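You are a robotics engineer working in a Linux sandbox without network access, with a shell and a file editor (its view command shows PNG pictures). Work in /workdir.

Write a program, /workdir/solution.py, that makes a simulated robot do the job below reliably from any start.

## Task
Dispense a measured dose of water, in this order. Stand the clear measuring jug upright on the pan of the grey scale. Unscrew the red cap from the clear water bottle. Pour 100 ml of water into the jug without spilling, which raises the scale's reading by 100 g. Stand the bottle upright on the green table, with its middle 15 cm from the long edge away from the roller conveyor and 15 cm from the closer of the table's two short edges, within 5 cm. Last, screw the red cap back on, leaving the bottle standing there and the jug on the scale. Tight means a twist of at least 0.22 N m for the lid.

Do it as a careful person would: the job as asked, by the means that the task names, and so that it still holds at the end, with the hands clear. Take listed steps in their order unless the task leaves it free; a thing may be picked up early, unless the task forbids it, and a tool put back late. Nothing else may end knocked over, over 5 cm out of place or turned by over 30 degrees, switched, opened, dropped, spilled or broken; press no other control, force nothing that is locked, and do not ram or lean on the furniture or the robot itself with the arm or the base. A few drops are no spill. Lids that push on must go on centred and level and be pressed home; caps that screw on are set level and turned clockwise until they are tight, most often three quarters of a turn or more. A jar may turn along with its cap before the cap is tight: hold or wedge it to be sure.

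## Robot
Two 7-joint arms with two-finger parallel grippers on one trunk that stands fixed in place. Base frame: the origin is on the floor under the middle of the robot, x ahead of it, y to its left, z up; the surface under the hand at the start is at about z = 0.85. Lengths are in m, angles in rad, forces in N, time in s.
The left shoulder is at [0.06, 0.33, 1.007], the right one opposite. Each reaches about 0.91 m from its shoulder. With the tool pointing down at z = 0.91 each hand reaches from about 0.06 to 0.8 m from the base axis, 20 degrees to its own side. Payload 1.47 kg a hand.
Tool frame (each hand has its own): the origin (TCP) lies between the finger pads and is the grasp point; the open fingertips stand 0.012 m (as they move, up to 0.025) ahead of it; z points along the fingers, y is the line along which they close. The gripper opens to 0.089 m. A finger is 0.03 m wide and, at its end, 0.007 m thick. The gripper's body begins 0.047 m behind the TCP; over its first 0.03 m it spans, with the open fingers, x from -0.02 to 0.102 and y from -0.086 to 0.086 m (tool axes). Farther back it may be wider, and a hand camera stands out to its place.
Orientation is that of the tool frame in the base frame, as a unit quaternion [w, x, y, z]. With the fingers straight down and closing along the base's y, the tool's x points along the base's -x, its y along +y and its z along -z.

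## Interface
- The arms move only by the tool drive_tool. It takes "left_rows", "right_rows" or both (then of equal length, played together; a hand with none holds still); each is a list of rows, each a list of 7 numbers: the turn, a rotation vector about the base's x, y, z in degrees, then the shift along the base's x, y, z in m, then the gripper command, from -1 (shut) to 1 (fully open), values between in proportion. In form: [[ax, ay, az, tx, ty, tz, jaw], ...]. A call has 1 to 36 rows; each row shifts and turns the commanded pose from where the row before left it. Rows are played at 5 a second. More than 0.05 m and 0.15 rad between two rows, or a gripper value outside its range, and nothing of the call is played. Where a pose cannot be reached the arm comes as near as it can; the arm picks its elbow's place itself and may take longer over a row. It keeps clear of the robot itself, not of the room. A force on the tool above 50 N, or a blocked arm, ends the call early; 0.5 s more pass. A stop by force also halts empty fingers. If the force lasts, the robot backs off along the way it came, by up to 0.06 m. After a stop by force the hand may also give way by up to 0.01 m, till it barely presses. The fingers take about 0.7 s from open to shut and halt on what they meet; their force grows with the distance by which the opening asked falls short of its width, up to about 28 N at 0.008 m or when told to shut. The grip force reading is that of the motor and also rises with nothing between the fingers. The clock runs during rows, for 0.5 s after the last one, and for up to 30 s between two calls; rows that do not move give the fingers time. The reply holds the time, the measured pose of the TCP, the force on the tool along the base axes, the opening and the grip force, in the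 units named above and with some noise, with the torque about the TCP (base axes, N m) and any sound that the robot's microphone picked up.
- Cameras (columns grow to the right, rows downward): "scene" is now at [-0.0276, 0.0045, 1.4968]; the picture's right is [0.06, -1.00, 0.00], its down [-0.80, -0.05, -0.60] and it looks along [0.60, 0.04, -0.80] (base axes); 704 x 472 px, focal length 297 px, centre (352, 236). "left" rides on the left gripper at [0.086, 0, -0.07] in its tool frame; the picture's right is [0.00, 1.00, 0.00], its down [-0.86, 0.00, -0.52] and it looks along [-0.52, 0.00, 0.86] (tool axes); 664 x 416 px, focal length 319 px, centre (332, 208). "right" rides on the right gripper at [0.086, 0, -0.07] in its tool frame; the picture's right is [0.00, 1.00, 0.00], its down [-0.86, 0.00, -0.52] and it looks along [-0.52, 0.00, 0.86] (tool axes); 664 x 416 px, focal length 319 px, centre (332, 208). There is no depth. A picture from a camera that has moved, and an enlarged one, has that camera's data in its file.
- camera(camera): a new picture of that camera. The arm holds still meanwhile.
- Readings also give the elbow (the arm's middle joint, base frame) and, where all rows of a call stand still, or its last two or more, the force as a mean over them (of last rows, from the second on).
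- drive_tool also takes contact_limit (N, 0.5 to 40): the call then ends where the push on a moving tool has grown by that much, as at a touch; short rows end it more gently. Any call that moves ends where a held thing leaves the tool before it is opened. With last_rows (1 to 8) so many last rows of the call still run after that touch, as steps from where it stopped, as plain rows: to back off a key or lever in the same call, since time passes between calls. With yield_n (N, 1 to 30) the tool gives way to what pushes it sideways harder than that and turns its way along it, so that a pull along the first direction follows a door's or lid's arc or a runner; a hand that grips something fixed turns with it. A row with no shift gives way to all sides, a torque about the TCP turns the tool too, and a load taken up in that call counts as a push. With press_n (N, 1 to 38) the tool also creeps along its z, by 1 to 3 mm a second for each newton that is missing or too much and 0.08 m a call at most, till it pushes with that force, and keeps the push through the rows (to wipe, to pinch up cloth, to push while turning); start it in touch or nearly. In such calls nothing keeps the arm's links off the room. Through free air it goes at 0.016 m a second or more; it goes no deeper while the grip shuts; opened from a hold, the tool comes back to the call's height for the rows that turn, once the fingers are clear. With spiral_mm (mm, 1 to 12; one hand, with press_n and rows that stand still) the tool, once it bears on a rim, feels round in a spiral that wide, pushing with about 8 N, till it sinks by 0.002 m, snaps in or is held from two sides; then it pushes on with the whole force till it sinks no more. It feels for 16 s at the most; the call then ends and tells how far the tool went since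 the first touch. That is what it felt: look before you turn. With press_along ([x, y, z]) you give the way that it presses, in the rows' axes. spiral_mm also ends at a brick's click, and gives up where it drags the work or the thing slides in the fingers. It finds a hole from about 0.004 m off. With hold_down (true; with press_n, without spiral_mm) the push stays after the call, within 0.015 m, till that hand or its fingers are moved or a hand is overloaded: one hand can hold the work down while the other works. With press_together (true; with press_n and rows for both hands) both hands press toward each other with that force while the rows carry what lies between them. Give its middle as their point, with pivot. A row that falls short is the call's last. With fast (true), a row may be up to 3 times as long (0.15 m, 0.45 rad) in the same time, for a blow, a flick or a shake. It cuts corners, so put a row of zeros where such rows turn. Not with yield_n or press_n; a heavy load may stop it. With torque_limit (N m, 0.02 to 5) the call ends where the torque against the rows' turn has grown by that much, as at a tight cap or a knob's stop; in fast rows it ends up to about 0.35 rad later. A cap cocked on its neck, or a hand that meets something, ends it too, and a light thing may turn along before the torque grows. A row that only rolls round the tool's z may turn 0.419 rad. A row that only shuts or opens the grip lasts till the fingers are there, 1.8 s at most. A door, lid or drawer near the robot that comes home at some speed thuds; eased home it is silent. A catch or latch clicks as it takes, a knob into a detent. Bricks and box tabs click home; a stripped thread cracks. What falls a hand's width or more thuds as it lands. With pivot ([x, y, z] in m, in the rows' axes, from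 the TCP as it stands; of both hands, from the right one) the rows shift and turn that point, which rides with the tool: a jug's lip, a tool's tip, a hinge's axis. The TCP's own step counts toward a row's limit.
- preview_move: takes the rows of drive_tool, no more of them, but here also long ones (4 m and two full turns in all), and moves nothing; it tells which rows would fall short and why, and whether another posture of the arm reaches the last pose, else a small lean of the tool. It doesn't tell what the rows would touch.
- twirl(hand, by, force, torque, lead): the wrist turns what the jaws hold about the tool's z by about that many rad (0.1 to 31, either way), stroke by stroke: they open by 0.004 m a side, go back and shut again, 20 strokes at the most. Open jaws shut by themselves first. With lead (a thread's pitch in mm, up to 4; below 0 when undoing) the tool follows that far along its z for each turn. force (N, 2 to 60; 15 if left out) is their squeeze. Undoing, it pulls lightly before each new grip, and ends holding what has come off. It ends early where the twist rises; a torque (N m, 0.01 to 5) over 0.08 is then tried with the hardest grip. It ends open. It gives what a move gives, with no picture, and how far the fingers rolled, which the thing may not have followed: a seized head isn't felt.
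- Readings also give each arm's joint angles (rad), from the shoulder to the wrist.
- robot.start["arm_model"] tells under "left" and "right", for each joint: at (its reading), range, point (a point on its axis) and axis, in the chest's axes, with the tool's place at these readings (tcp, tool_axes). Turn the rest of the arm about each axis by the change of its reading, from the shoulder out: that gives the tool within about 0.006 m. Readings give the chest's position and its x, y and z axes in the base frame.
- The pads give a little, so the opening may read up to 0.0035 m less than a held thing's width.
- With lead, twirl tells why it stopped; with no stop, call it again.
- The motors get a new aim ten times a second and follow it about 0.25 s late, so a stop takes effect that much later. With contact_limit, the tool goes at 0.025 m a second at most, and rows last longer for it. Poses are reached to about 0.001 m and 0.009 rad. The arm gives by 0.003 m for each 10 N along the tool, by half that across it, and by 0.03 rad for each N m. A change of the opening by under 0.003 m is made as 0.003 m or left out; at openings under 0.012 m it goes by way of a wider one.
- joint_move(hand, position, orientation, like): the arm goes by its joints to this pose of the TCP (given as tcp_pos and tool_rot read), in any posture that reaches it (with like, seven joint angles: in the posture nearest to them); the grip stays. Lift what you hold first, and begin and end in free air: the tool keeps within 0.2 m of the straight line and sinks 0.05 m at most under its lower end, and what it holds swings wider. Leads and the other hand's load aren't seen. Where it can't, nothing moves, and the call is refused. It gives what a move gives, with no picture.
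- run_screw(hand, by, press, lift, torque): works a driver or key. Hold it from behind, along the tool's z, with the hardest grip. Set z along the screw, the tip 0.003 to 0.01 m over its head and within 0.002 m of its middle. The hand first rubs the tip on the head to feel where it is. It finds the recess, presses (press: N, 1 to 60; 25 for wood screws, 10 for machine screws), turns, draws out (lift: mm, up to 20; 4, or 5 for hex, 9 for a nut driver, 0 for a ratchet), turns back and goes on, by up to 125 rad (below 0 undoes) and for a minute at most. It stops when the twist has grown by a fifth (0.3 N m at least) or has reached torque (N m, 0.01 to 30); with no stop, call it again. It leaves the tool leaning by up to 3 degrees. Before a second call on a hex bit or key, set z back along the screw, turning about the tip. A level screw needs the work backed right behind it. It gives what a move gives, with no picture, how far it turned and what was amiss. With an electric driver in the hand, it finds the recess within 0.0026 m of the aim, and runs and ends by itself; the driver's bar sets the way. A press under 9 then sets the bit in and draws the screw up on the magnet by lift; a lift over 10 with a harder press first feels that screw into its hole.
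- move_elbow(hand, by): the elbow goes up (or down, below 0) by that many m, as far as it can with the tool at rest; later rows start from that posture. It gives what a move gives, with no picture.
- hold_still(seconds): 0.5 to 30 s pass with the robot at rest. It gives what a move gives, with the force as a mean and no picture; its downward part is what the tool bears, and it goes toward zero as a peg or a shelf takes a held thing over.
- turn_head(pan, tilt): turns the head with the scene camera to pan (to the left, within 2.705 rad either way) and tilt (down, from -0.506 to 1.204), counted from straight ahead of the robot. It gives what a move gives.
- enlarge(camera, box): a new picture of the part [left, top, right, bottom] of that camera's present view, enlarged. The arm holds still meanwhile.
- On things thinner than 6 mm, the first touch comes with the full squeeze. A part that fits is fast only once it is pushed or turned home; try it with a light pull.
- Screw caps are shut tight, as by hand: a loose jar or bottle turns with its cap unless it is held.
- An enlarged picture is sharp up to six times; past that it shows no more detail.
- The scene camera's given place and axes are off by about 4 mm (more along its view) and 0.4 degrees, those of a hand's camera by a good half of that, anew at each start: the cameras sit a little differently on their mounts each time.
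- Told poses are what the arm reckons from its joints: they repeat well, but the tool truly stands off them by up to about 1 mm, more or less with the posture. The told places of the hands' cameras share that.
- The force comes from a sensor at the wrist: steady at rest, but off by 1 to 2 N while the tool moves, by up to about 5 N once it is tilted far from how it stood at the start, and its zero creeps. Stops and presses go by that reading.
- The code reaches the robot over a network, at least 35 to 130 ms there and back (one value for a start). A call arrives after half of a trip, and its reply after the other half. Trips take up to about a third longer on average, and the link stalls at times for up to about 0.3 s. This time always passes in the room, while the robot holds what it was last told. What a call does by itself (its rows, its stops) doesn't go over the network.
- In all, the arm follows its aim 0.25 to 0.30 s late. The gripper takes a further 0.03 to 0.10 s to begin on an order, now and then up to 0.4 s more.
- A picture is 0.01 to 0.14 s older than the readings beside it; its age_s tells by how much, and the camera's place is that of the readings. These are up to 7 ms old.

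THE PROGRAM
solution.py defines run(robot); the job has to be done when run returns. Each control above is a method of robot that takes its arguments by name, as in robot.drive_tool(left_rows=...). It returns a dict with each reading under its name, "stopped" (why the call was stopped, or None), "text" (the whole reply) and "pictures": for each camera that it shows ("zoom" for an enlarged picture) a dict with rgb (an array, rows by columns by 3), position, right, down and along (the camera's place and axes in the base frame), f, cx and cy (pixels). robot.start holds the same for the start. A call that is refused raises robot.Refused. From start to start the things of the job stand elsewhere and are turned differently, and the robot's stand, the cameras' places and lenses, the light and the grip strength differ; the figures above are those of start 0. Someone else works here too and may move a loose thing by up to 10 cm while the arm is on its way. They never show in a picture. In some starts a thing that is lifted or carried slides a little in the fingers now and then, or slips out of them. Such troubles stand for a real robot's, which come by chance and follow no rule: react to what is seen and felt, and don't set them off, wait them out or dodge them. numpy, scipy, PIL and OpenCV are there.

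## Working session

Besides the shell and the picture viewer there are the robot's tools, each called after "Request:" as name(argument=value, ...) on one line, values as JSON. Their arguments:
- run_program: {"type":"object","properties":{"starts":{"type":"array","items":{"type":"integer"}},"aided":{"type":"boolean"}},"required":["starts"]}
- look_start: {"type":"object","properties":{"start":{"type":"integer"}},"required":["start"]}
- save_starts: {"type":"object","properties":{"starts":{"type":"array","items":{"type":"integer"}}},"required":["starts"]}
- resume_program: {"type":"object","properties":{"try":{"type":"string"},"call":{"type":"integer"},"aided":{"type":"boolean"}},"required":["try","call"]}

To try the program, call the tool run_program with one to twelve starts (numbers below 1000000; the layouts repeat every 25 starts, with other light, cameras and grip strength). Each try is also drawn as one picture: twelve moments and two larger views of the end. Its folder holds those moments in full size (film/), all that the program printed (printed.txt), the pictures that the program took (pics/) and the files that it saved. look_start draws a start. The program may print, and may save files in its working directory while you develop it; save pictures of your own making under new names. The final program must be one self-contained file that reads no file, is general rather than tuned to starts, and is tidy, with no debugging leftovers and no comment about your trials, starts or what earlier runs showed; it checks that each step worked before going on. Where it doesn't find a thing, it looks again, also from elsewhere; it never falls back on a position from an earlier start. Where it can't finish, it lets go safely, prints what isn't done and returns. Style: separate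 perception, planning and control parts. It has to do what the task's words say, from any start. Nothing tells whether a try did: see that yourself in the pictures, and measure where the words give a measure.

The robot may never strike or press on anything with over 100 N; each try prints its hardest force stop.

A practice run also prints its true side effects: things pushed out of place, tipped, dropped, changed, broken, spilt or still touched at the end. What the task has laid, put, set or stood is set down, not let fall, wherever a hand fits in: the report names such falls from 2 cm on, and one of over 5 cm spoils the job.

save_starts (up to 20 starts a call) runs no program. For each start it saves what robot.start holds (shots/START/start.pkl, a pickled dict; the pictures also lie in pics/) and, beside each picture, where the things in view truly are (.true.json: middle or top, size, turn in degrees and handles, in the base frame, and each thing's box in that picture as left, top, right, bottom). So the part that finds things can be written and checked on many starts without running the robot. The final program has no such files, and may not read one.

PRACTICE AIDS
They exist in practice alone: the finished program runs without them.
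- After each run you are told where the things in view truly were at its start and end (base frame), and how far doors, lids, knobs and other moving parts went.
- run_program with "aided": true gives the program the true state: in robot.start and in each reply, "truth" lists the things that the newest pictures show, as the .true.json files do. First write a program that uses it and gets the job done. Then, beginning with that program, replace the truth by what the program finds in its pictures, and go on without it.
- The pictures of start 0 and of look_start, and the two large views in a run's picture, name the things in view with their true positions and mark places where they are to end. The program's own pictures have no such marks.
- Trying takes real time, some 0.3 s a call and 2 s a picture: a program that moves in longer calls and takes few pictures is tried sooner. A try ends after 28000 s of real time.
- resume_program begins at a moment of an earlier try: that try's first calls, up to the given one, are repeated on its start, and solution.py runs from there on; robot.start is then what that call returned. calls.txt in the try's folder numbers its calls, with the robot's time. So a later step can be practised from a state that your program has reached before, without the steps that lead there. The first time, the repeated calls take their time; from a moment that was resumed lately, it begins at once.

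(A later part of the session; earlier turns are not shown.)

```bash
cd /workdir; cat dev/parts/32_steps.py dev/devlog.py
```

```text
def retried(step, recover, attempts=5):
    """Run a step until it gets through without a setback."""
    for _ in range(attempts):
        try:
            return step()
        except Setback as setback:
            reason = setback
            print(f"Trying again: {setback}.")
            recover()
    raise JobError(reason)


class Job:
    """The steps of the job, in their order."""

    def __init__(self, robot):
        self.rig = Rig(robot)
        self.left, self.right = self.rig.hands["left"], self.rig.hands["right"]
        self.lookout = self.scene = None
        self.bottle_grip = BOTTLE_GRIP
        self.empty_hand_force = 0.0
        self.cap_as_gripped = None

    def survey(self):
        self.left.park()
        self.right.park()
        self.lookout = Lookout(self.rig)
        self.scene = self.lookout.scene
        self.lookout.update("scale", "bottle", "jug")

    def withdraw(self, hand, distance=0.06):
        """Take an empty hand back from where it is, up and aside."""
        if hand_spheres([hand.pose], hand.width)[:, 2].min() < CRUISE_Z:
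            route = way_out(hand.arm, hand.joints, hand.pose, distance, hand.width,
                            self.scene.equipment())
            if route is None:
                raise JobError(f"the {hand.side} hand has no way out")
            hand.move(route.waypoints[1:])
        hand.park()

    def lower(self, hand, level):
        """Bring what the hand holds straight down onto a surface that is so far below it."""
        if not hand.move([hand.pose.shifted(-(level + 0.015) * UP)], step=0.004, touch=3.0):
            raise Setback(f"the {hand.load} found nothing to stand on")

    # ---- The jug ---------------------------------------------------------------------

    def jug_is_on_pan(self):
        jug = self.scene.jug
        return jug.tilt < 0.1 and flat_distance(jug.p, self.scene.pan) < 0.02

    def place_jug(self):
        for _ in range(3):
            retried(self.move_jug, self.clear_up)
            self.lookout.update("scale", "jug")
            if self.jug_is_on_pan():
                return
        raise JobError("the jug doesn't stay on the middle of the pan")

    def move_jug(self):
        scene = self.scene
        grasp = plan_jug_grasp({side: hand.arm for side, hand in self.rig.hands.items()}, scene)
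        if grasp is None:
            raise JobError("no hand can reach the jug's rim")
        hand = self.rig.hands[grasp.side]
        above, before, _ = grasp.approach.waypoints
        hand.jump(above, grasp.approach.first_joints)
        hand.open(PINCH_OPENING)
        self.lookout.confirm_bottle(self.rig.head)
        for pose in (above, before):
            hand.move([pose])
            seen = refind_jug([hand.camera.look()], scene.jug, 0.03)
            if seen.quality < 0.3 or seen.pose.gap(scene.jug)[0] > 0.02:
                raise Setback("the jug has been moved")
        scene.jug = seen.pose
        pinch = scene.jug @ grasp.grip
        hand.move([backed_off(pinch, 0.05)])
        if hand.move([pinch], step=0.005, touch=3.0):
            raise Setback("the fingers met the jug's rim")
        hand.grip("jug")
        views = [hand.camera.look(), self.rig.head.zoom(scene.jug.apply(JUG_HEIGHT / 2 * UP), 0.14)]
        scene.jug = refit_pinched_jug(views, scene.jug, hand.pose.p).pose
        grip = scene.jug.inverse() @ hand.pose
        route = jug_delivery(hand.arm, hand.joints, scene, grip)
        if route is None:
            raise Setback("the jug can't be carried as it is held")
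        hand.move(route.waypoints[1:], step=0.012, turn_step=0.08)
        self.lower(hand, CARRY_HEIGHT - PAN_CENTRE[2])
        scene.jug = standing((hand.pose @ grip.inverse()).p, scene.pan[2], (hand.pose @ grip.inverse()).yaw)
        hand.open(PINCH_OPENING)
        self.withdraw(hand)

    def clear_up(self):
        """Free both hands and look at everything afresh."""
        for hand in (self.right, self.left):
            if hand.load and hand.holds(hand.load):
                self.lower(hand, 0.05)
            if hand.jaw < -0.5:
                hand.open(min(FULL_OPENING, hand.width + 0.035))
            self.withdraw(hand, 0.1 if hand.pose.R[2, 2] > -0.3 else 0.06)
        self.lookout.update("scale", "bottle", "jug")

    # ---- Opening the bottle ----------------------------------------------------------

    def hover(self, foot, height):
        """Bring the right hand over the neck of the standing bottle."""
        above = over_cap(foot, -np.pi / 2, 0.1)
        self.right.jump(above, self.right.arm.posture(above))
        self.right.move([over_cap(foot, -np.pi / 2, height)])

    def sight_neck(self, find, foot, height):
        """The bottle's foot from two opposite views, whose camera errors cancel.

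        Also gives the error of the last view.  find takes a view and a guess of the foot.
        """
        seen = []
        first = np.sign(self.right.pose.R[1, 0]) * np.pi / 2
        for heading in (first, -first):
            if seen:
                self.right.move([over_cap(foot, 0.0, height)])
            self.right.move([over_cap(foot, heading, height)])
            self.rig.wait(0.5)
            found = find(self.right.camera.zoom(foot + CAP_SEAT * UP, 0.045), foot)
            if found is None:
                raise Setback("the bottle's neck isn't under the hand")
            seen.append(found)
        return np.mean(seen, axis=0), (seen[1] - seen[0]) / 2

    def open_bottle(self):
        retried(self.take_bottle, self.clear_up)
        self.unscrew()

    def take_bottle(self):
        scene, left, right = self.scene, self.left, self.right
        self.lookout.update("bottle")
        route = plan_bottle_grasp(left.arm, scene)
        if route is None:
            raise JobError("the left hand can't reach round the bottle")
        above, before, grasp = route.waypoints
        left.jump(above, route.first_joints)
        left.open()
        self.lookout.confirm_bottle(self.rig.head)
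        left.move([before])
        self.lookout.confirm_bottle(self.rig.head)
        right.open(0.06)
        self.hover(scene.bottle.p, 0.05)

        def find(view, foot):
            return find_capped_bottle(view, square_around(foot, 0.02))

        foot, error = self.sight_neck(find, scene.bottle.p, 0.05)
        scene.bottle = standing(foot, TABLE_Z, (grasp @ BOTTLE_GRIP.inverse()).yaw)
        grasp = scene.bottle @ BOTTLE_GRIP
        for distance in (0.06, 0.03, 0.0):
            if left.move([backed_off(grasp, distance)], step=0.006, touch=4.0):
                raise Setback("the fingers met the bottle")
            seen = find(right.camera.look(), foot)
            if seen is None or flat_distance(seen - error, foot) > 0.004:
                raise Setback("the bottle has been moved")
        self.empty_hand_force = left.borne_force()
        left.grip("bottle")
        foot, _ = self.sight_neck(find, foot, 0.05)
        scene.bottle = standing(foot, TABLE_Z, scene.bottle.yaw)
        self.bottle_grip = scene.bottle.inverse() @ left.pose

    def see_held_cap(self):
        expected = (0.0, CAP_GRIP_HEIGHT, 0.0)
        middle = self.right.pose.apply([0.0, 0.0, CAP_GRIP_HEIGHT - CAP_LENGTH / 2])
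        return find_held_cap(self.right.camera.zoom(middle, 0.032), self.right.pose, expected)

    def unscrew(self):
        right, foot = self.right, self.scene.bottle.p
        right.settle_at(over_cap(foot, 0.0, 0.03))
        if right.move([over_cap(foot, 0.0)], step=0.005, touch=4.0):
            raise JobError("the fingers met the cap")
        for _ in range(3):
            if "come off" in right.twirl(by=-12.0, force=40.0, lead=-3.0):
                break
        else:
            raise JobError("the cap doesn't come off")
        right.grip("cap")
        right.move([right.pose.shifted(0.05 * UP)], step=0.006)
        self.cap_as_gripped = self.see_held_cap()
        right.move([right.pose.shifted(0.05 * UP)])
        right.unwind()

    # ---- Pouring ---------------------------------------------------------------------

    def read_scale(self):
        scale = self.scene.scale
        return read_display(self.right.camera.zoom(scale.apply(DISPLAY_CENTRE), 0.05), scale)

    def steady_grams(self):
        """The reading once it has come to rest; None if the display can't be read."""
        last = None
        for _ in range(6):
            self.rig.wait(1.0)
            grams = self.read_scale()
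            if grams == last:
                return grams
            last = grams
        return last

    def watch_scale(self):
        """Bring the right hand's camera to where it reads the display; gives the reading."""
        for pose, joints in reading_poses(self.right.arm, self.scene, self.right.camera.mounted.position):
            self.right.jump(pose, joints)
            grams = self.steady_grams()
            if grams is not None:
                return grams
        raise JobError("the scale's display can't be read")

    def pour(self):
        scene, left = self.scene, self.left
        target = self.watch_scale() + DOSE_G
        scene.jug = self.lookout.see_jug_near(self.right.camera, scene.jug, 0.02) or scene.jug
        plan = plan_pour(left.arm, left.joints, scene, self.bottle_grip, scene.bottle)
        if plan is None:
            raise JobError("the left hand can't tip the bottle over the jug")
        heading, route = plan
        left.move(route.waypoints[1:2], step=0.008)
        water = (left.borne_force() - self.empty_hand_force) / 0.00981 - BOTTLE_MASS_G
        left.move(route.waypoints[2:], step=0.015)
        self.pour_heading, self.tilt = heading, 0.0
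        doser = Doser(water, target)
        grams = target - DOSE_G
        while not doser.is_done(grams):
            self.pour_a_run(doser)
            grams = self.steady_grams() or self.watch_scale()
        print(f"Poured {grams - target + DOSE_G:.0f} g.")
        self.tip_to(0.0)

    def tip_to(self, tilt):
        path = tilting_path(self.scene.jug, self.pour_heading, self.bottle_grip, self.tilt, tilt)
        self.left.move(path[1:], step=0.015, turn_step=0.06 if min(tilt, self.tilt) < 1 else 0.025)
        self.tilt = tilt

    def pour_a_run(self, doser):
        """Let water run while the display is watched, until the doser calls a pause."""
        if self.tilt < doser.tilt - 2 * doser.PAUSE:
            self.tip_to(doser.tilt - 2 * doser.PAUSE)
        self.tip_to(doser.tilt)
        doser.begin_run(self.rig.time)
        while (grams := self.read_scale()) is not None:
            doser.note(self.rig.time, grams)
            if doser.should_pause():
                break
            if doser.tip_further():
                if doser.tilt > MAX_TILT:
                    raise JobError("no more water comes")
                self.tip_to(doser.tilt)
            elif doser.missing > 4.0 * max(doser.flow, 2.0):
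                self.rig.wait(0.5)
        self.tip_to(doser.tilt - doser.PAUSE)
        doser.tilt -= np.radians(0.4)

    # ---- Closing the bottle ----------------------------------------------------------

    def stand_bottle(self):
        scene, left = self.scene, self.left
        heading = heading_of(scene.goal - left.arm.shoulder) + np.radians(30.0)
        goal = standing(scene.goal, TABLE_Z, heading)
        route = bottle_route(left.arm, left.joints, scene, self.bottle_grip,
                             left.pose @ self.bottle_grip.inverse(), goal)
        if route is None:
            raise JobError("the left hand can't take the bottle to its place")
        left.move(route.waypoints[1:], step=0.015)
        self.lower(left, CARRY_HEIGHT)
        left.open()
        self.rig.wait(1.0)
        left.grip("bottle")
        scene.bottle = goal

    def close_bottle(self):
        right, foot = self.right, self.scene.bottle.p
        self.hover(foot, 0.06)
        foot, _ = self.sight_neck(lambda view, foot: find_open_bottle(view, foot, 0.03), foot, 0.06)
        right.settle_at(over_cap(foot, 0.0, 0.03))
        self.see_held_cap()
        right.move([over_cap(foot, 0.0)], step=0.002, touch=3.0)
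        right.load = None
        stopped = right.twirl(by=12.0, force=30.0, lead=3.0, torque=CAP_TORQUE)
        right.open(0.06)
        right.move([right.pose.shifted(0.04 * UP)])
        find_capped_bottle(right.camera.zoom(foot + CAP_SEAT * UP, 0.035), square_around(foot, 0.02))

    def finish(self):
        self.withdraw(self.right)
        self.left.open()
        self.withdraw(self.left, BOTTLE_STANDOFF)
        self.lookout.update("bottle", "jug")


def run(robot):
    job = Job(robot)
    steps = [("find the things", job.survey),
             ("stand the jug on the scale", job.place_jug),
             ("unscrew the cap", job.open_bottle),
             ("pour the water", job.pour),
             ("stand the bottle in its place", job.stand_bottle),
             ("screw the cap on", job.close_bottle),
             ("clear the hands", job.finish)]
    for done, (_, step) in enumerate(steps):
        try:
            step()
        except (JobError, Setback) as error:
            print(f"Stopped: {error}. Not done: {'; '.join(name for name, _ in steps[done:])}.")
            return
    print("All steps are done.")


# ---- dev logging (not in the final file)
import functools, traceback
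np.set_printoptions(precision=4, suppress=True, linewidth=200)
_LOG = open("log.txt", "w", buffering=1)
_N = [0]
_TR = {}
def _fmt(x):
    if isinstance(x, Sighting): return f"S({_fmt(x.pose)} q={x.quality:.2f})"
    if isinstance(x, Pose): return f"P({x.p} yaw {np.degrees(x.yaw):.0f} tilt {np.degrees(x.tilt):.0f})"
    if isinstance(x, tuple): return "(" + ", ".join(map(_fmt, x)) + ")"
    return str(x)[:200]
_call = Rig.call
def _logged(self, control, **a):
    _N[0] += 1
    try: r = _call(self, control, **a)
    except Setback as e:
        print(_N[0], control, "REFUSED", e, file=_LOG); raise
    side = a.get("hand") or ("left" if "left_rows" in a else "right" if "right_rows" in a else None)
    line = f"{_N[0]} t={r.get('time_s')} {control} " + " ".join(f"{k}={len(v) if k.endswith('rows') else v}" for k, v in a.items() if k not in ("position", "orientation", "like"))
    if side: line += f" | {r[side+'_tcp_pos']} q{[round(x,1) for x in r[side+'_joint angles']]} F{r[side+'_ft_force']} T{r[side+'_ft_torque']} w{r[side+'_grip_width']}"
    if control == "hold_still": line += f" L F{r['left_ft_force']} T{r['left_ft_torque']} R F{r['right_ft_force']}"
    ex = {k: v for k, v in r.items() if not k.startswith(("left", "right", "chest", "head", "truth", "pictures", "text", "time")) and v}
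    if ex: line += f" {ex}"
    print(line, file=_LOG)
    t = r.get("truth")
    if t and control in ("camera", "enlarge"):
        if isinstance(t, dict): t = t.get("things", t)
        for x in t:
            v = (x.get("centre") or x.get("top"), x.get("yaw"), x.get("tilt"))
            if x["name"] in ("measuring jug", "deionised water bottle", "lid", "kitchen scale pan") and _TR.get(x["name"]) != v:
                _TR[x["name"]] = v; print("      truth", x["name"], *v, file=_LOG)
    return r
Rig.call = _logged
def _wrap(f, name):
    @functools.wraps(f)
    def g(*a, **k):
        r = f(*a, **k); print("   ", name, "->", _fmt(r), file=_LOG); return r
    return g
for _n in "find_table find_scale find_upright_jug find_lying_jug refit_pinched_jug find_capped_bottle find_open_bottle find_held_cap read_display".split() + globals().get("_MORE", []):
    if _n in globals(): globals()[_n] = _wrap(globals()[_n], _n)
def _step(f, name):
    @functools.wraps(f)
    def g(*a, **k):
        print("==", name, file=_LOG)
        try: r = f(*a, **k)
        except Exception as e:
            print("== exception in", name, repr(e), file=_LOG); raise
        if r is not None: print("==", name, "->", _fmt(r), file=_LOG)
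        return r
    return g
for _n, _f in list(vars(Job).items()):
    if callable(_f) and not _n.startswith("_") and _n not in ("read_scale", "tip_to"): setattr(Job, _n, _step(_f, _n))
_dinit = Doser.__init__
def _d2(self, *a):
    _dinit(self, *a); print("    doser", a, np.degrees(self.tilt), file=_LOG)
Doser.__init__ = _d2
_nt = Job.tip_to
def _nt2(self, tilt):
    _nt(self, tilt); print(f"    tilt {np.degrees(tilt):.2f} {np.degrees((self.left.pose @ self.bottle_grip.inverse()).tilt):.2f}", file=_LOG)
Job.tip_to = _nt2
```

```bash
cd /workdir; cat dev/parts/20_planning.py dev/parts/21_doser.py
```

```text
# ======================================================================================
# Planning
# ======================================================================================

CRUISE_Z = 1.17                 # a hand above this height clears all that is on the table
CARRY_HEIGHT = 0.045            # of a carried thing over the table
FULL_OPENING = 0.089
PINCH_OPENING, PINCH_DEPTH = 0.042, 0.023       # on the jug's wall, under its rim
BOTTLE_GRIP_HEIGHT, BOTTLE_GRIP_PITCH = 0.115, np.radians(6.0)
CAP_GRIP_HEIGHT = 0.030         # of the TCP over the cap's lower edge


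def tool_rotation(heading, pitch, roll=0.0):
    """Fingers towards a heading and pitched down; without roll the camera is on top."""
    along = np.cos(pitch) * heading_vector(heading) - np.sin(pitch) * UP
    camera_side = np.sin(pitch) * heading_vector(heading) + np.cos(pitch) * UP
    return np.c_[camera_side, np.cross(along, camera_side), along] @ turn(UP, roll)


def backed_off(tool, distance):
    return tool.shifted(-distance * tool.R[:, 2])


def in_steps(waypoints, step, turn_step):
    """The poses after the first along straight moves between waypoints, in small steps."""
    poses = []
    for start, end in zip(waypoints, waypoints[1:]):
        distance, angle = start.gap(end)
        count = int(np.ceil(max(distance / step, angle / turn_step, 1.0)))
        poses += [start.towards(end, (k + 1) / count) for k in range(count)]
    return poses


# ---- Arms and obstacles --------------------------------------------------------------

class ArmModel:
    """One arm's kinematics, as the robot tells them."""

    JOINT_MARGIN, WRIST_REACH = 0.15, 0.638
    SEEDS = [(base, 0.0, 0.0, 1.5, 0.0, 1.3, roll) for base in (0.5,) for roll in (0, 2, -2)]
    SIDEWAYS_SEEDS = [(1.2, 0.6, 0.0, 1.9, -2.0, 1.0, -0.6), (1.0, 0.2, 0.3, 1.0, -2.0, 1.0, -0.6)]

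    def __init__(self, model, chest):
        self.readings = np.array(model["at"], float)
        self.limits = np.array(model["range"], float) + [self.JOINT_MARGIN, -self.JOINT_MARGIN]
        self.points = chest.apply(model["point"])
        self.axes = unit(np.array(model["axis"], float)) @ chest.R.T
        tool_axes = Rotation.from_matrix(np.array(model["tool_axes"]).T).as_matrix()
        self.tool = chest @ Pose(np.array(model["tcp"], float), tool_axes)
        self.shoulder = self.points[0]

    def forward(self, joints):
        """The tool's pose, and a point and the axis of each joint."""
        moved, points, axes = Pose(np.zeros(3), np.eye(3)), [], []
        for point, axis, angle in zip(self.points, self.axes, joints - self.readings):
            points.append(moved.p + moved.R @ point)
            axes.append(moved.R @ axis)
            moved = moved.turned(axes[-1], angle, points[-1])
        return moved @ self.tool, np.array(points), np.array(axes)

    def inverse(self, target, seed, iterations=12):
        """Joint angles near a seed that reach a pose with ease; None if there are none."""
        joints = np.array(seed, float)
        for _ in range(iterations):
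            tool, points, axes = self.forward(joints)
            error = np.r_[target.p - tool.p, 0.3 * rotation_vector(target.R @ tool.R.T)]
            if np.linalg.norm(error) < 0.001:
                stretch = np.linalg.norm(points[5] - self.shoulder)
                return joints if stretch < self.WRIST_REACH else None
            jacobian = np.r_[np.cross(axes, tool.p - points).T, 0.3 * axes.T]
            change = jacobian.T @ np.linalg.solve(jacobian @ jacobian.T + 1e-4 * np.eye(6), error)
            joints = np.clip(joints + change / max(1.0, np.abs(change).max() / 0.4), *self.limits.T)
        return None

    def posture(self, target, seeds=None):
        for seed in seeds or self.SEEDS:
            joints = self.inverse(target, seed, iterations=40)
            if joints is not None:
                return joints
        return None

    def follow(self, joints, poses):
        """The joint angles at each of a row of close poses; None if one is out of reach."""
        postures = []
        for pose in poses:
            joints = self.inverse(pose, joints)
            if joints is None:
                return None
            postures.append(joints)
        return postures

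    def spheres(self, postures):
        """Rows of x, y, z and radius that cover the forearm in each posture."""
        shares = np.linspace(0.0, 1.0, 7)[:, None]
        joints = [self.forward(posture)[1] for posture in postures]
        centres = np.concatenate([at[3] + shares * (at[5] - at[3]) for at in joints])
        return np.c_[centres, np.full(len(centres), 0.06)]


def hand_spheres(tools, opening):
    """Rows of x, y, z and radius that cover the hand and its camera at each tool pose."""
    half = opening / 2
    rows = [(0, 0, -0.11, 0.045), (0, 0, -0.15, 0.042), (0, 0, -0.19, 0.045),
            (0, 0, -0.24, 0.05), (-0.045, 0, -0.12, 0.026), (0.05, 0, -0.09, 0.025),
            (0.092, 0, -0.08, 0.022)]
    for side in (1, -1):
        rows += [(0, side * (half + 0.003), 0.005, 0.017), (0, side * (half + 0.01), -0.03, 0.018),
                 (0, side * (half + 0.021), -0.065, 0.024), (0, side * 0.025, -0.072, 0.026)]
    return placed_spheres(tools, np.array(rows))


def placed_spheres(poses, spheres):
    return np.concatenate([np.c_[pose.apply(spheres[:, :3]), spheres[:, 3]] for pose in poses])


def as_spheres(points, radius):
    return np.c_[points, np.full(len(points), radius)]


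JUG_SPHERES = as_spheres(np.r_[
    turned_shape([(z, JUG_FOOT_RADIUS + JUG_FLARE * z) for z in (0.0, 0.07, JUG_HEIGHT)])[::4],
    [(HANDLE_REACH, 0.0, z) for z in (0.04, 0.08, 0.125)], [(-0.07, 0.0, JUG_HEIGHT)]], 0.004)
BOTTLE_SPHERES = as_spheres(turned_shape(
    [(z, np.interp(z, *BOTTLE_PROFILE.T)) for z in np.linspace(0, BOTTLE_HEIGHT, 10)])[::6], 0.002)


@dataclass
class Solid:
    """A box, or a cylinder about z, between two corners in a frame."""
    frame: Pose
    low: tuple
    high: tuple
    is_round: bool = False

    def distance(self, points):
        middle, half = np.add(self.high, self.low) / 2, np.subtract(self.high, self.low) / 2
        beyond = np.abs(self.frame.inverse().apply(points) - middle)
        if self.is_round:
            beyond = np.c_[np.hypot(beyond[:, 0], beyond[:, 1]), beyond[:, 2]]
            half = half[1:]
        beyond = beyond - half
        return np.linalg.norm(np.maximum(beyond, 0), axis=1) + np.minimum(beyond.max(axis=1), 0)


def cylinder(frame, radius, low, high):
    return Solid(frame, (-radius, -radius, low), (radius, radius, high), is_round=True)


def clearance(spheres, solids):
    return min(float((solid.distance(spheres[:, :3]) - spheres[:, 3]).min()) for solid in solids)


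def crowding(gap):
    """The cost of passing something at a distance; infinite where it would touch."""
    return np.inf if gap < 0.004 else 60.0 * max(0.0, 0.035 - gap)


@dataclass
class Scene:
    """Where things were last seen."""
    table: Pose
    scale: Pose = None
    jug: Pose = None
    bottle: Pose = None

    @property
    def work_area(self):
        x, y, _ = self.table.p
        return (x - 0.01, x + WORK_DEPTH), (y - 0.01, y + WORK_WIDTH)

    @property
    def pan(self):
        return self.scale.apply(PAN_CENTRE)

    @property
    def goal(self):
        return self.table.apply([GOAL_INSET, GOAL_INSET, 0.0])

    def level_at(self, place):
        """The height of what a thing stands on there: the scale or the table."""
        on_scale = np.all(np.abs(self.scale.inverse().apply(place)[:2]) < np.divide(SCALE_SIZE[:2], 2))
        return self.pan[2] if on_scale else TABLE_Z

    def equipment(self):
        return [Solid(self.table, low, high) for low, high in EQUIPMENT_ZONES]

    def surfaces(self):
        half = np.array(SCALE_SIZE) / 2
        return [Solid(self.table, (0.0, 0.0, -0.8), (1.0, 2.0, 0.0)),
                Solid(self.table, *CLUTTER_ZONE),
                Solid(self.scale, (-half[0], -half[1], 0.0), (half[0], half[1], 0.021))]

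    def jug_solids(self):
        return [cylinder(self.jug, JUG_RIM_RADIUS, 0.0, JUG_HEIGHT),
                Solid(self.jug, (-0.072, -0.012, 0.125), (0.0, 0.012, JUG_HEIGHT)),
                Solid(self.jug, (0.0, -0.011, 0.035), (HANDLE_REACH + 0.006, 0.011, 0.137))]

    def bottle_solids(self):
        return [cylinder(self.bottle, BOTTLE_RADIUS, 0.0, 0.19),
                cylinder(self.bottle, 0.025, 0.19, CAP_SEAT + CAP_LENGTH)]


@dataclass
class Route:
    """Waypoints of a tool, with the joint angles at the first and the last."""
    waypoints: list
    first_joints: np.ndarray
    last_joints: np.ndarray
    cost: float

    def backwards(self):
        return Route(self.waypoints[::-1], self.last_joints, self.first_joints, self.cost)


def checked_route(arm, joints, waypoints, opening, solids):
    """The route from the given joint angles on; None where it is blocked or out of reach."""
    poses = [waypoints[0]] + in_steps(waypoints, 0.03, 0.2)
    gap = clearance(hand_spheres(poses, opening), solids)
    postures = arm.follow(joints, poses) if np.isfinite(crowding(gap)) else None
    if postures is None:
        return None
    cost = crowding(min(gap, clearance(arm.spheres(postures), solids)))
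    return Route(waypoints, postures[0], postures[-1], cost) if np.isfinite(cost) else None


def cheapest(candidates, patience=4):
    """The cheapest of the first few candidates that exist; None if none does."""
    found = itertools.islice((item for item in candidates if item is not None), patience)
    return min(found, key=lambda item: item.cost, default=None)


def way_out(arm, joints, tool, distance, opening, solids):
    """A route from a grasp: back along the fingers, then up to the cruising height."""
    clear = backed_off(tool, distance)
    spheres = hand_spheres([clear], opening)
    rise = max(0.0, CRUISE_Z - (spheres[:, 2] - spheres[:, 3]).min()) * UP
    inward = unit((arm.shoulder - clear.p) * [1.0, 1.0, 0.0])
    return cheapest((checked_route(arm, joints, [tool, clear, clear.shifted(rise + pull * inward)],
                                   opening, solids) for pull in (0.0, 0.05, 0.1, -0.05)), 1)


def detours(start, end):
    """Polylines from one place to another, the shorter ones first."""
    across = heading_vector(heading_of(end - start) + np.pi / 2)
    yield [start, end]
    for offset in (0.05, -0.05, 0.1, -0.1, 0.16, -0.16):
        for share in (0.5, 0.1, 0.9):
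            yield [start, start + share * (end - start) + offset * across, end]


def carried_poses(start, end, line, spheres, middle):
    """A thing's poses from start to end, its middle along a line, low over the table."""
    lengths = np.r_[0.0, np.cumsum([flat_distance(a, b) + 1e-6 for a, b in zip(line, line[1:])])]
    shares = np.union1d(np.linspace(0.0, 1.0, 9), lengths / lengths[-1])
    poses = []
    for share in shares:
        rotation = start.towards(end, share).R
        place = [np.interp(share * lengths[-1], lengths, axis) for axis in np.transpose(line)]
        foot = np.array(place) - rotation @ middle
        foot[2] = TABLE_Z + CARRY_HEIGHT - (spheres[:, :3] @ rotation[2]).min()
        poses.append(Pose(foot, rotation))
    return poses


def carry_route(arm, joints, grip, start, end, spheres, opening, surfaces, obstacles):
    """The tool's route that lifts a thing, takes it round obstacles and holds it over end."""
    middle = np.array([0.0, 0.0, spheres[:, 2].max() / 2])
    near = min(0.02, clearance(placed_spheres([start, end], spheres), obstacles) - 0.002)

    def along(line):
        poses = carried_poses(start, end, line, spheres, middle)
        gap = clearance(placed_spheres(poses, spheres), obstacles)
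        route = gap > near and checked_route(arm, joints, [pose @ grip for pose in [start] + poses],
                                             opening, surfaces + obstacles)
        if not route:
            return None
        route.cost += crowding(max(gap, 0.005)) + 2.0 * sum(map(flat_distance, line, line[1:]))
        return route

    return cheapest(map(along, detours(start.apply(middle), end.apply(middle))))


# ---- The jug -------------------------------------------------------------------------

def jug_pinch(azimuth, lean, facing):
    """The tool's pose in the jug's frame with one finger inside the wall and one outside.

    The camera looks round the rim one way or the other, and the hand leans back from it.
    """
    outward = heading_vector(azimuth)
    height = JUG_HEIGHT - PINCH_DEPTH
    place = (JUG_FOOT_RADIUS + JUG_FLARE * height - 0.001) * outward + height * UP
    flare = turn(heading_vector(azimuth + np.pi / 2), np.arctan(JUG_FLARE))
    return Pose(place, flare @ tool_rotation(azimuth + facing * np.pi / 2, np.pi / 2 - lean))


def jug_yaws(scene, grip, arm):
    """Turns of the jug on the pan that keep its handle off the display and the pouring side.

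    Those come first at which the hand points away from its shoulder.
    """
    yaws = scene.scale.yaw + np.radians(np.r_[np.arange(60, 121, 15), np.arange(-135, -59, 15)])
    reach = heading_of(scene.pan - arm.shoulder)
    return sorted(yaws, key=lambda yaw: abs(wrap(yaw + grip.yaw - reach)))


def jug_delivery(arm, joints, scene, grip):
    """The route that carries the gripped jug over the pan."""
    surfaces, obstacles = scene.surfaces(), scene.equipment() + scene.bottle_solids()

    def to(yaw):
        end = standing(scene.pan, scene.pan[2], yaw)
        down = arm.posture(end @ grip)
        if down is None or not way_out(arm, down, end @ grip, 0.06, PINCH_OPENING, obstacles):
            return None
        route = carry_route(arm, joints, grip, scene.jug, end, JUG_SPHERES, PINCH_OPENING,
                            surfaces, obstacles)
        if route:
            route.cost += 0.2 * scene.jug.gap(end)[1]
        return route

    return cheapest(map(to, jug_yaws(scene, grip, arm)[:5]), patience=2)


@dataclass
class JugGrasp:
    side: str
    grip: Pose
    approach: Route
    cost: float


def plan_jug_grasp(arms, scene):
    """A pinch on the jug's rim, clear of spout and handle, from which the pan is in reach."""
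    solids = scene.surfaces() + scene.equipment() + scene.bottle_solids()
    options = []
    for side, degrees, way, lean, facing in itertools.product(
            arms, range(45, 136, 15), (1, -1), np.radians([10, 25, 40]), (1, -1)):
        grip = jug_pinch(way * np.radians(degrees), lean, facing)
        tool = scene.jug @ grip
        gap = clearance(hand_spheres([tool, backed_off(tool, 0.06)], PINCH_OPENING), solids)
        wrist = backed_off(tool, 0.25).p - arms[side].shoulder
        swing = abs(wrap(tool.yaw - heading_of(wrist)))
        cost = (crowding(gap) + 0.3 * swing + 4.0 * abs(np.linalg.norm(wrist) - 0.45)
                + abs(lean - np.radians(22)) + 0.002 * abs(degrees - 90))
        if np.isfinite(cost):
            options.append((cost, side, grip))

    def grasp(option):
        cost, side, grip = option
        arm, tool = arms[side], scene.jug @ grip
        joints = arm.posture(tool)
        leave = joints is not None and way_out(arm, joints, tool, 0.06, PINCH_OPENING, solids)
        carry = leave and jug_delivery(arm, joints, scene, grip)
        return JugGrasp(side, grip, leave.backwards(), cost + leave.cost + carry.cost) if carry else None

    return cheapest(map(grasp, sorted(options, key=lambda option: option[0])))


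# ---- The bottle ----------------------------------------------------------------------

# The tool in the frame of the held bottle, whose x is the way that the fingers point.  The
# camera hangs below, which leaves the room over the cap to the other hand.
BOTTLE_GRIP = Pose(BOTTLE_GRIP_HEIGHT * UP, tool_rotation(0.0, BOTTLE_GRIP_PITCH, np.pi))
LIP = np.array([0.0, MOUTH_RADIUS, BOTTLE_HEIGHT])      # the bottle is tipped to its left
BOTTLE_STANDOFF = 0.10
MAX_TILT = np.radians(104.0)
POURER_SPHERES = np.r_[hand_spheres([BOTTLE_GRIP], 2 * BOTTLE_RADIUS), BOTTLE_SPHERES,
                       [(0.0, np.interp(z, *BOTTLE_PROFILE.T), z, 0.0)
                        for z in np.linspace(0.0, BOTTLE_HEIGHT, 120)]]


def plan_bottle_grasp(arm, scene):
    """The approach to a grasp round the bottle's body."""
    solids = scene.surfaces() + scene.equipment() + scene.jug_solids()
    reach = heading_of(scene.bottle.p - arm.shoulder)

    def from_heading(degrees):
        tool = standing(scene.bottle.p, TABLE_Z, reach + np.radians(degrees)) @ BOTTLE_GRIP
        joints = arm.posture(tool, arm.SIDEWAYS_SEEDS)
        if joints is None:
            return None
        route = way_out(arm, joints, tool, BOTTLE_STANDOFF, FULL_OPENING, solids)
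        if route:
            route.cost += 0.005 * abs(degrees - 30)
        return route and route.backwards()

    return cheapest(map(from_heading, (30, 40, 22, 50, 60, 70, 14, 80, 90)))


def bottle_route(arm, joints, scene, grip, start, end):
    """The route that carries the upright bottle to a pose over end."""
    return carry_route(arm, joints, grip, start, end, BOTTLE_SPHERES, 2 * BOTTLE_RADIUS,
                       scene.surfaces(), scene.equipment() + scene.jug_solids())


def pouring_pose(jug, heading, tilt):
    """The bottle's pose at a tilt: its lip comes in over the jug, the rest clears the rim."""
    rotation = turn(UP, heading) @ turn((-1.0, 0.0, 0.0), tilt)
    past_rim = np.interp(tilt, np.radians([0.0, 55.0]), [-0.11, 0.04])
    lip = (past_rim - JUG_RIM_RADIUS) * heading_vector(heading + np.pi / 2)
    spheres = placed_spheres([Pose(lip - rotation @ LIP, rotation)], POURER_SPHERES)
    undersides = spheres[:, 2] - spheres[:, 3]
    beside = np.hypot(spheres[:, 0], spheres[:, 1]) - spheres[:, 3] - JUG_RIM_RADIUS - 0.014
    over_jug = jug.p[2] + JUG_HEIGHT + 0.016 - (undersides + 4.0 * np.maximum(beside, 0.0)).min()
    over_table = TABLE_Z + CARRY_HEIGHT - undersides.min()
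    return Pose(np.r_[jug.p[:2], max(over_jug, over_table)] + lip - rotation @ LIP, rotation)


def tilting_path(jug, heading, grip, start, end):
    count = 1 + int(np.ceil(abs(end - start) / np.radians(3.0)))
    return [pouring_pose(jug, heading, tilt) @ grip for tilt in np.linspace(start, end, count)]


def plan_pour(arm, joints, scene, grip, bottle):
    """The heading to pour at, and the route that takes the bottle beside the jug."""
    solids = scene.surfaces() + scene.equipment() + scene.jug_solids()
    reach = heading_of(scene.jug.p - arm.shoulder)
    for degrees in (14, 22, 6, 30, 38, -2):
        heading = reach + np.radians(degrees)
        route = bottle_route(arm, joints, scene, grip, bottle, pouring_pose(scene.jug, heading, 0))
        tilting = tilting_path(scene.jug, heading, grip, 0.0, MAX_TILT)
        if route and checked_route(arm, route.last_joints, tilting, 2 * BOTTLE_RADIUS, solids):
            return heading, route
    return None


def water_kept(tilts):
    """The grams of water that stay in the bottle at each tilt."""
    step = 0.002
    x, y, z = np.meshgrid(*[np.arange(-0.039, 0.04, step)] * 2, np.arange(0.003, BOTTLE_HEIGHT, step))
    within = np.hypot(x, y) < np.interp(z, *BOTTLE_PROFILE.T) - 0.001
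    y, z = y[within] - LIP[1], z[within] - LIP[2]
    return np.array([np.clip(0.5 + (y * np.sin(tilt) - z * np.cos(tilt)) / step, 0, 1).sum()
                     for tilt in tilts]) * step ** 3 * 1e6


def over_cap(foot, heading, height=0.0):
    """The tool's pose on the shut cap of a bottle, or some way above that."""
    return Pose(foot + (CAP_SEAT + CAP_GRIP_HEIGHT + height) * UP, tool_rotation(heading, np.pi / 2))


def reading_poses(arm, scene, mount):
    """Tool poses, with joint angles, from which the hand's camera sees display and jug."""
    for back, aside, height, heading in ((0.12, 0.02, 0.5, 40), (0.18, 0.04, 0.5, 40),
                                         (0.05, 0.05, 0.48, 40), (0.22, 0.0, 0.5, 30)):
        rotation = tool_rotation(np.radians(heading), np.radians(55.0))
        camera = scene.scale.apply(np.add(PAN_CENTRE, (aside, back, height)))
        tool = Pose(camera - rotation @ mount, rotation)
        joints = arm.posture(tool)
        if joints is not None:
            yield tool, joints


class Doser:
    """Chooses the bottle's tilt from the scale's readings, so that the flow tapers off.

    The water is poured in runs.  Each ends a little short, since only a reading at rest
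    can be trusted, and the next one makes up what is missing.
    """

    TILTS = np.radians(np.arange(50.0, 106.0, 2.0))
    KEPT = water_kept(TILTS)
    PAUSE = np.radians(2.5)     # tipping back by this much stops the flow

    def __init__(self, water, target):
        self.target = target
        # The wrist weighs only roughly, so begin well short of where water should come.
        self.tilt = float(np.interp(-(water + 110.0), -self.KEPT, self.TILTS))
        self.readings, self.tipped_at = [], 0.0

    def is_done(self, grams):
        return grams >= self.target - 1

    def begin_run(self, time):
        self.readings, self.tipped_at = [], time

    def note(self, time, grams):
        self.readings.append((time, grams))

    @property
    def missing(self):
        return self.target - self.readings[-1][1]

    @property
    def flow(self):
        """In grams a second."""
        now, grams = self.readings[-1]
        earlier = [reading for reading in self.readings if reading[0] < now - 1.4]
        then, before = earlier[-1] if earlier else self.readings[0]
        return max(0.0, (grams - before) / max(now - then, 0.7))

    def should_pause(self):
        return self.missing <= self.flow * (0.6 + 0.2 * self.flow)

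    def tip_further(self):
        """Raise the tilt if the flow is too weak for what is missing, and say so."""
        now = self.readings[-1][0]
        wanted, patience = np.clip(self.missing / 7.0, 0.5, 6.0), 1.6 * (self.missing < 40)
        if self.flow >= wanted or now < self.tipped_at + patience:
            return False
        grams_per_rad = -np.interp(self.tilt, self.TILTS, np.gradient(self.KEPT, self.TILTS))
        self.tilt += min(np.clip(2.3 * wanted, 7.0, 14.0) / grams_per_rad, 0.025)
        self.tipped_at = now + 0.8
        return True
```

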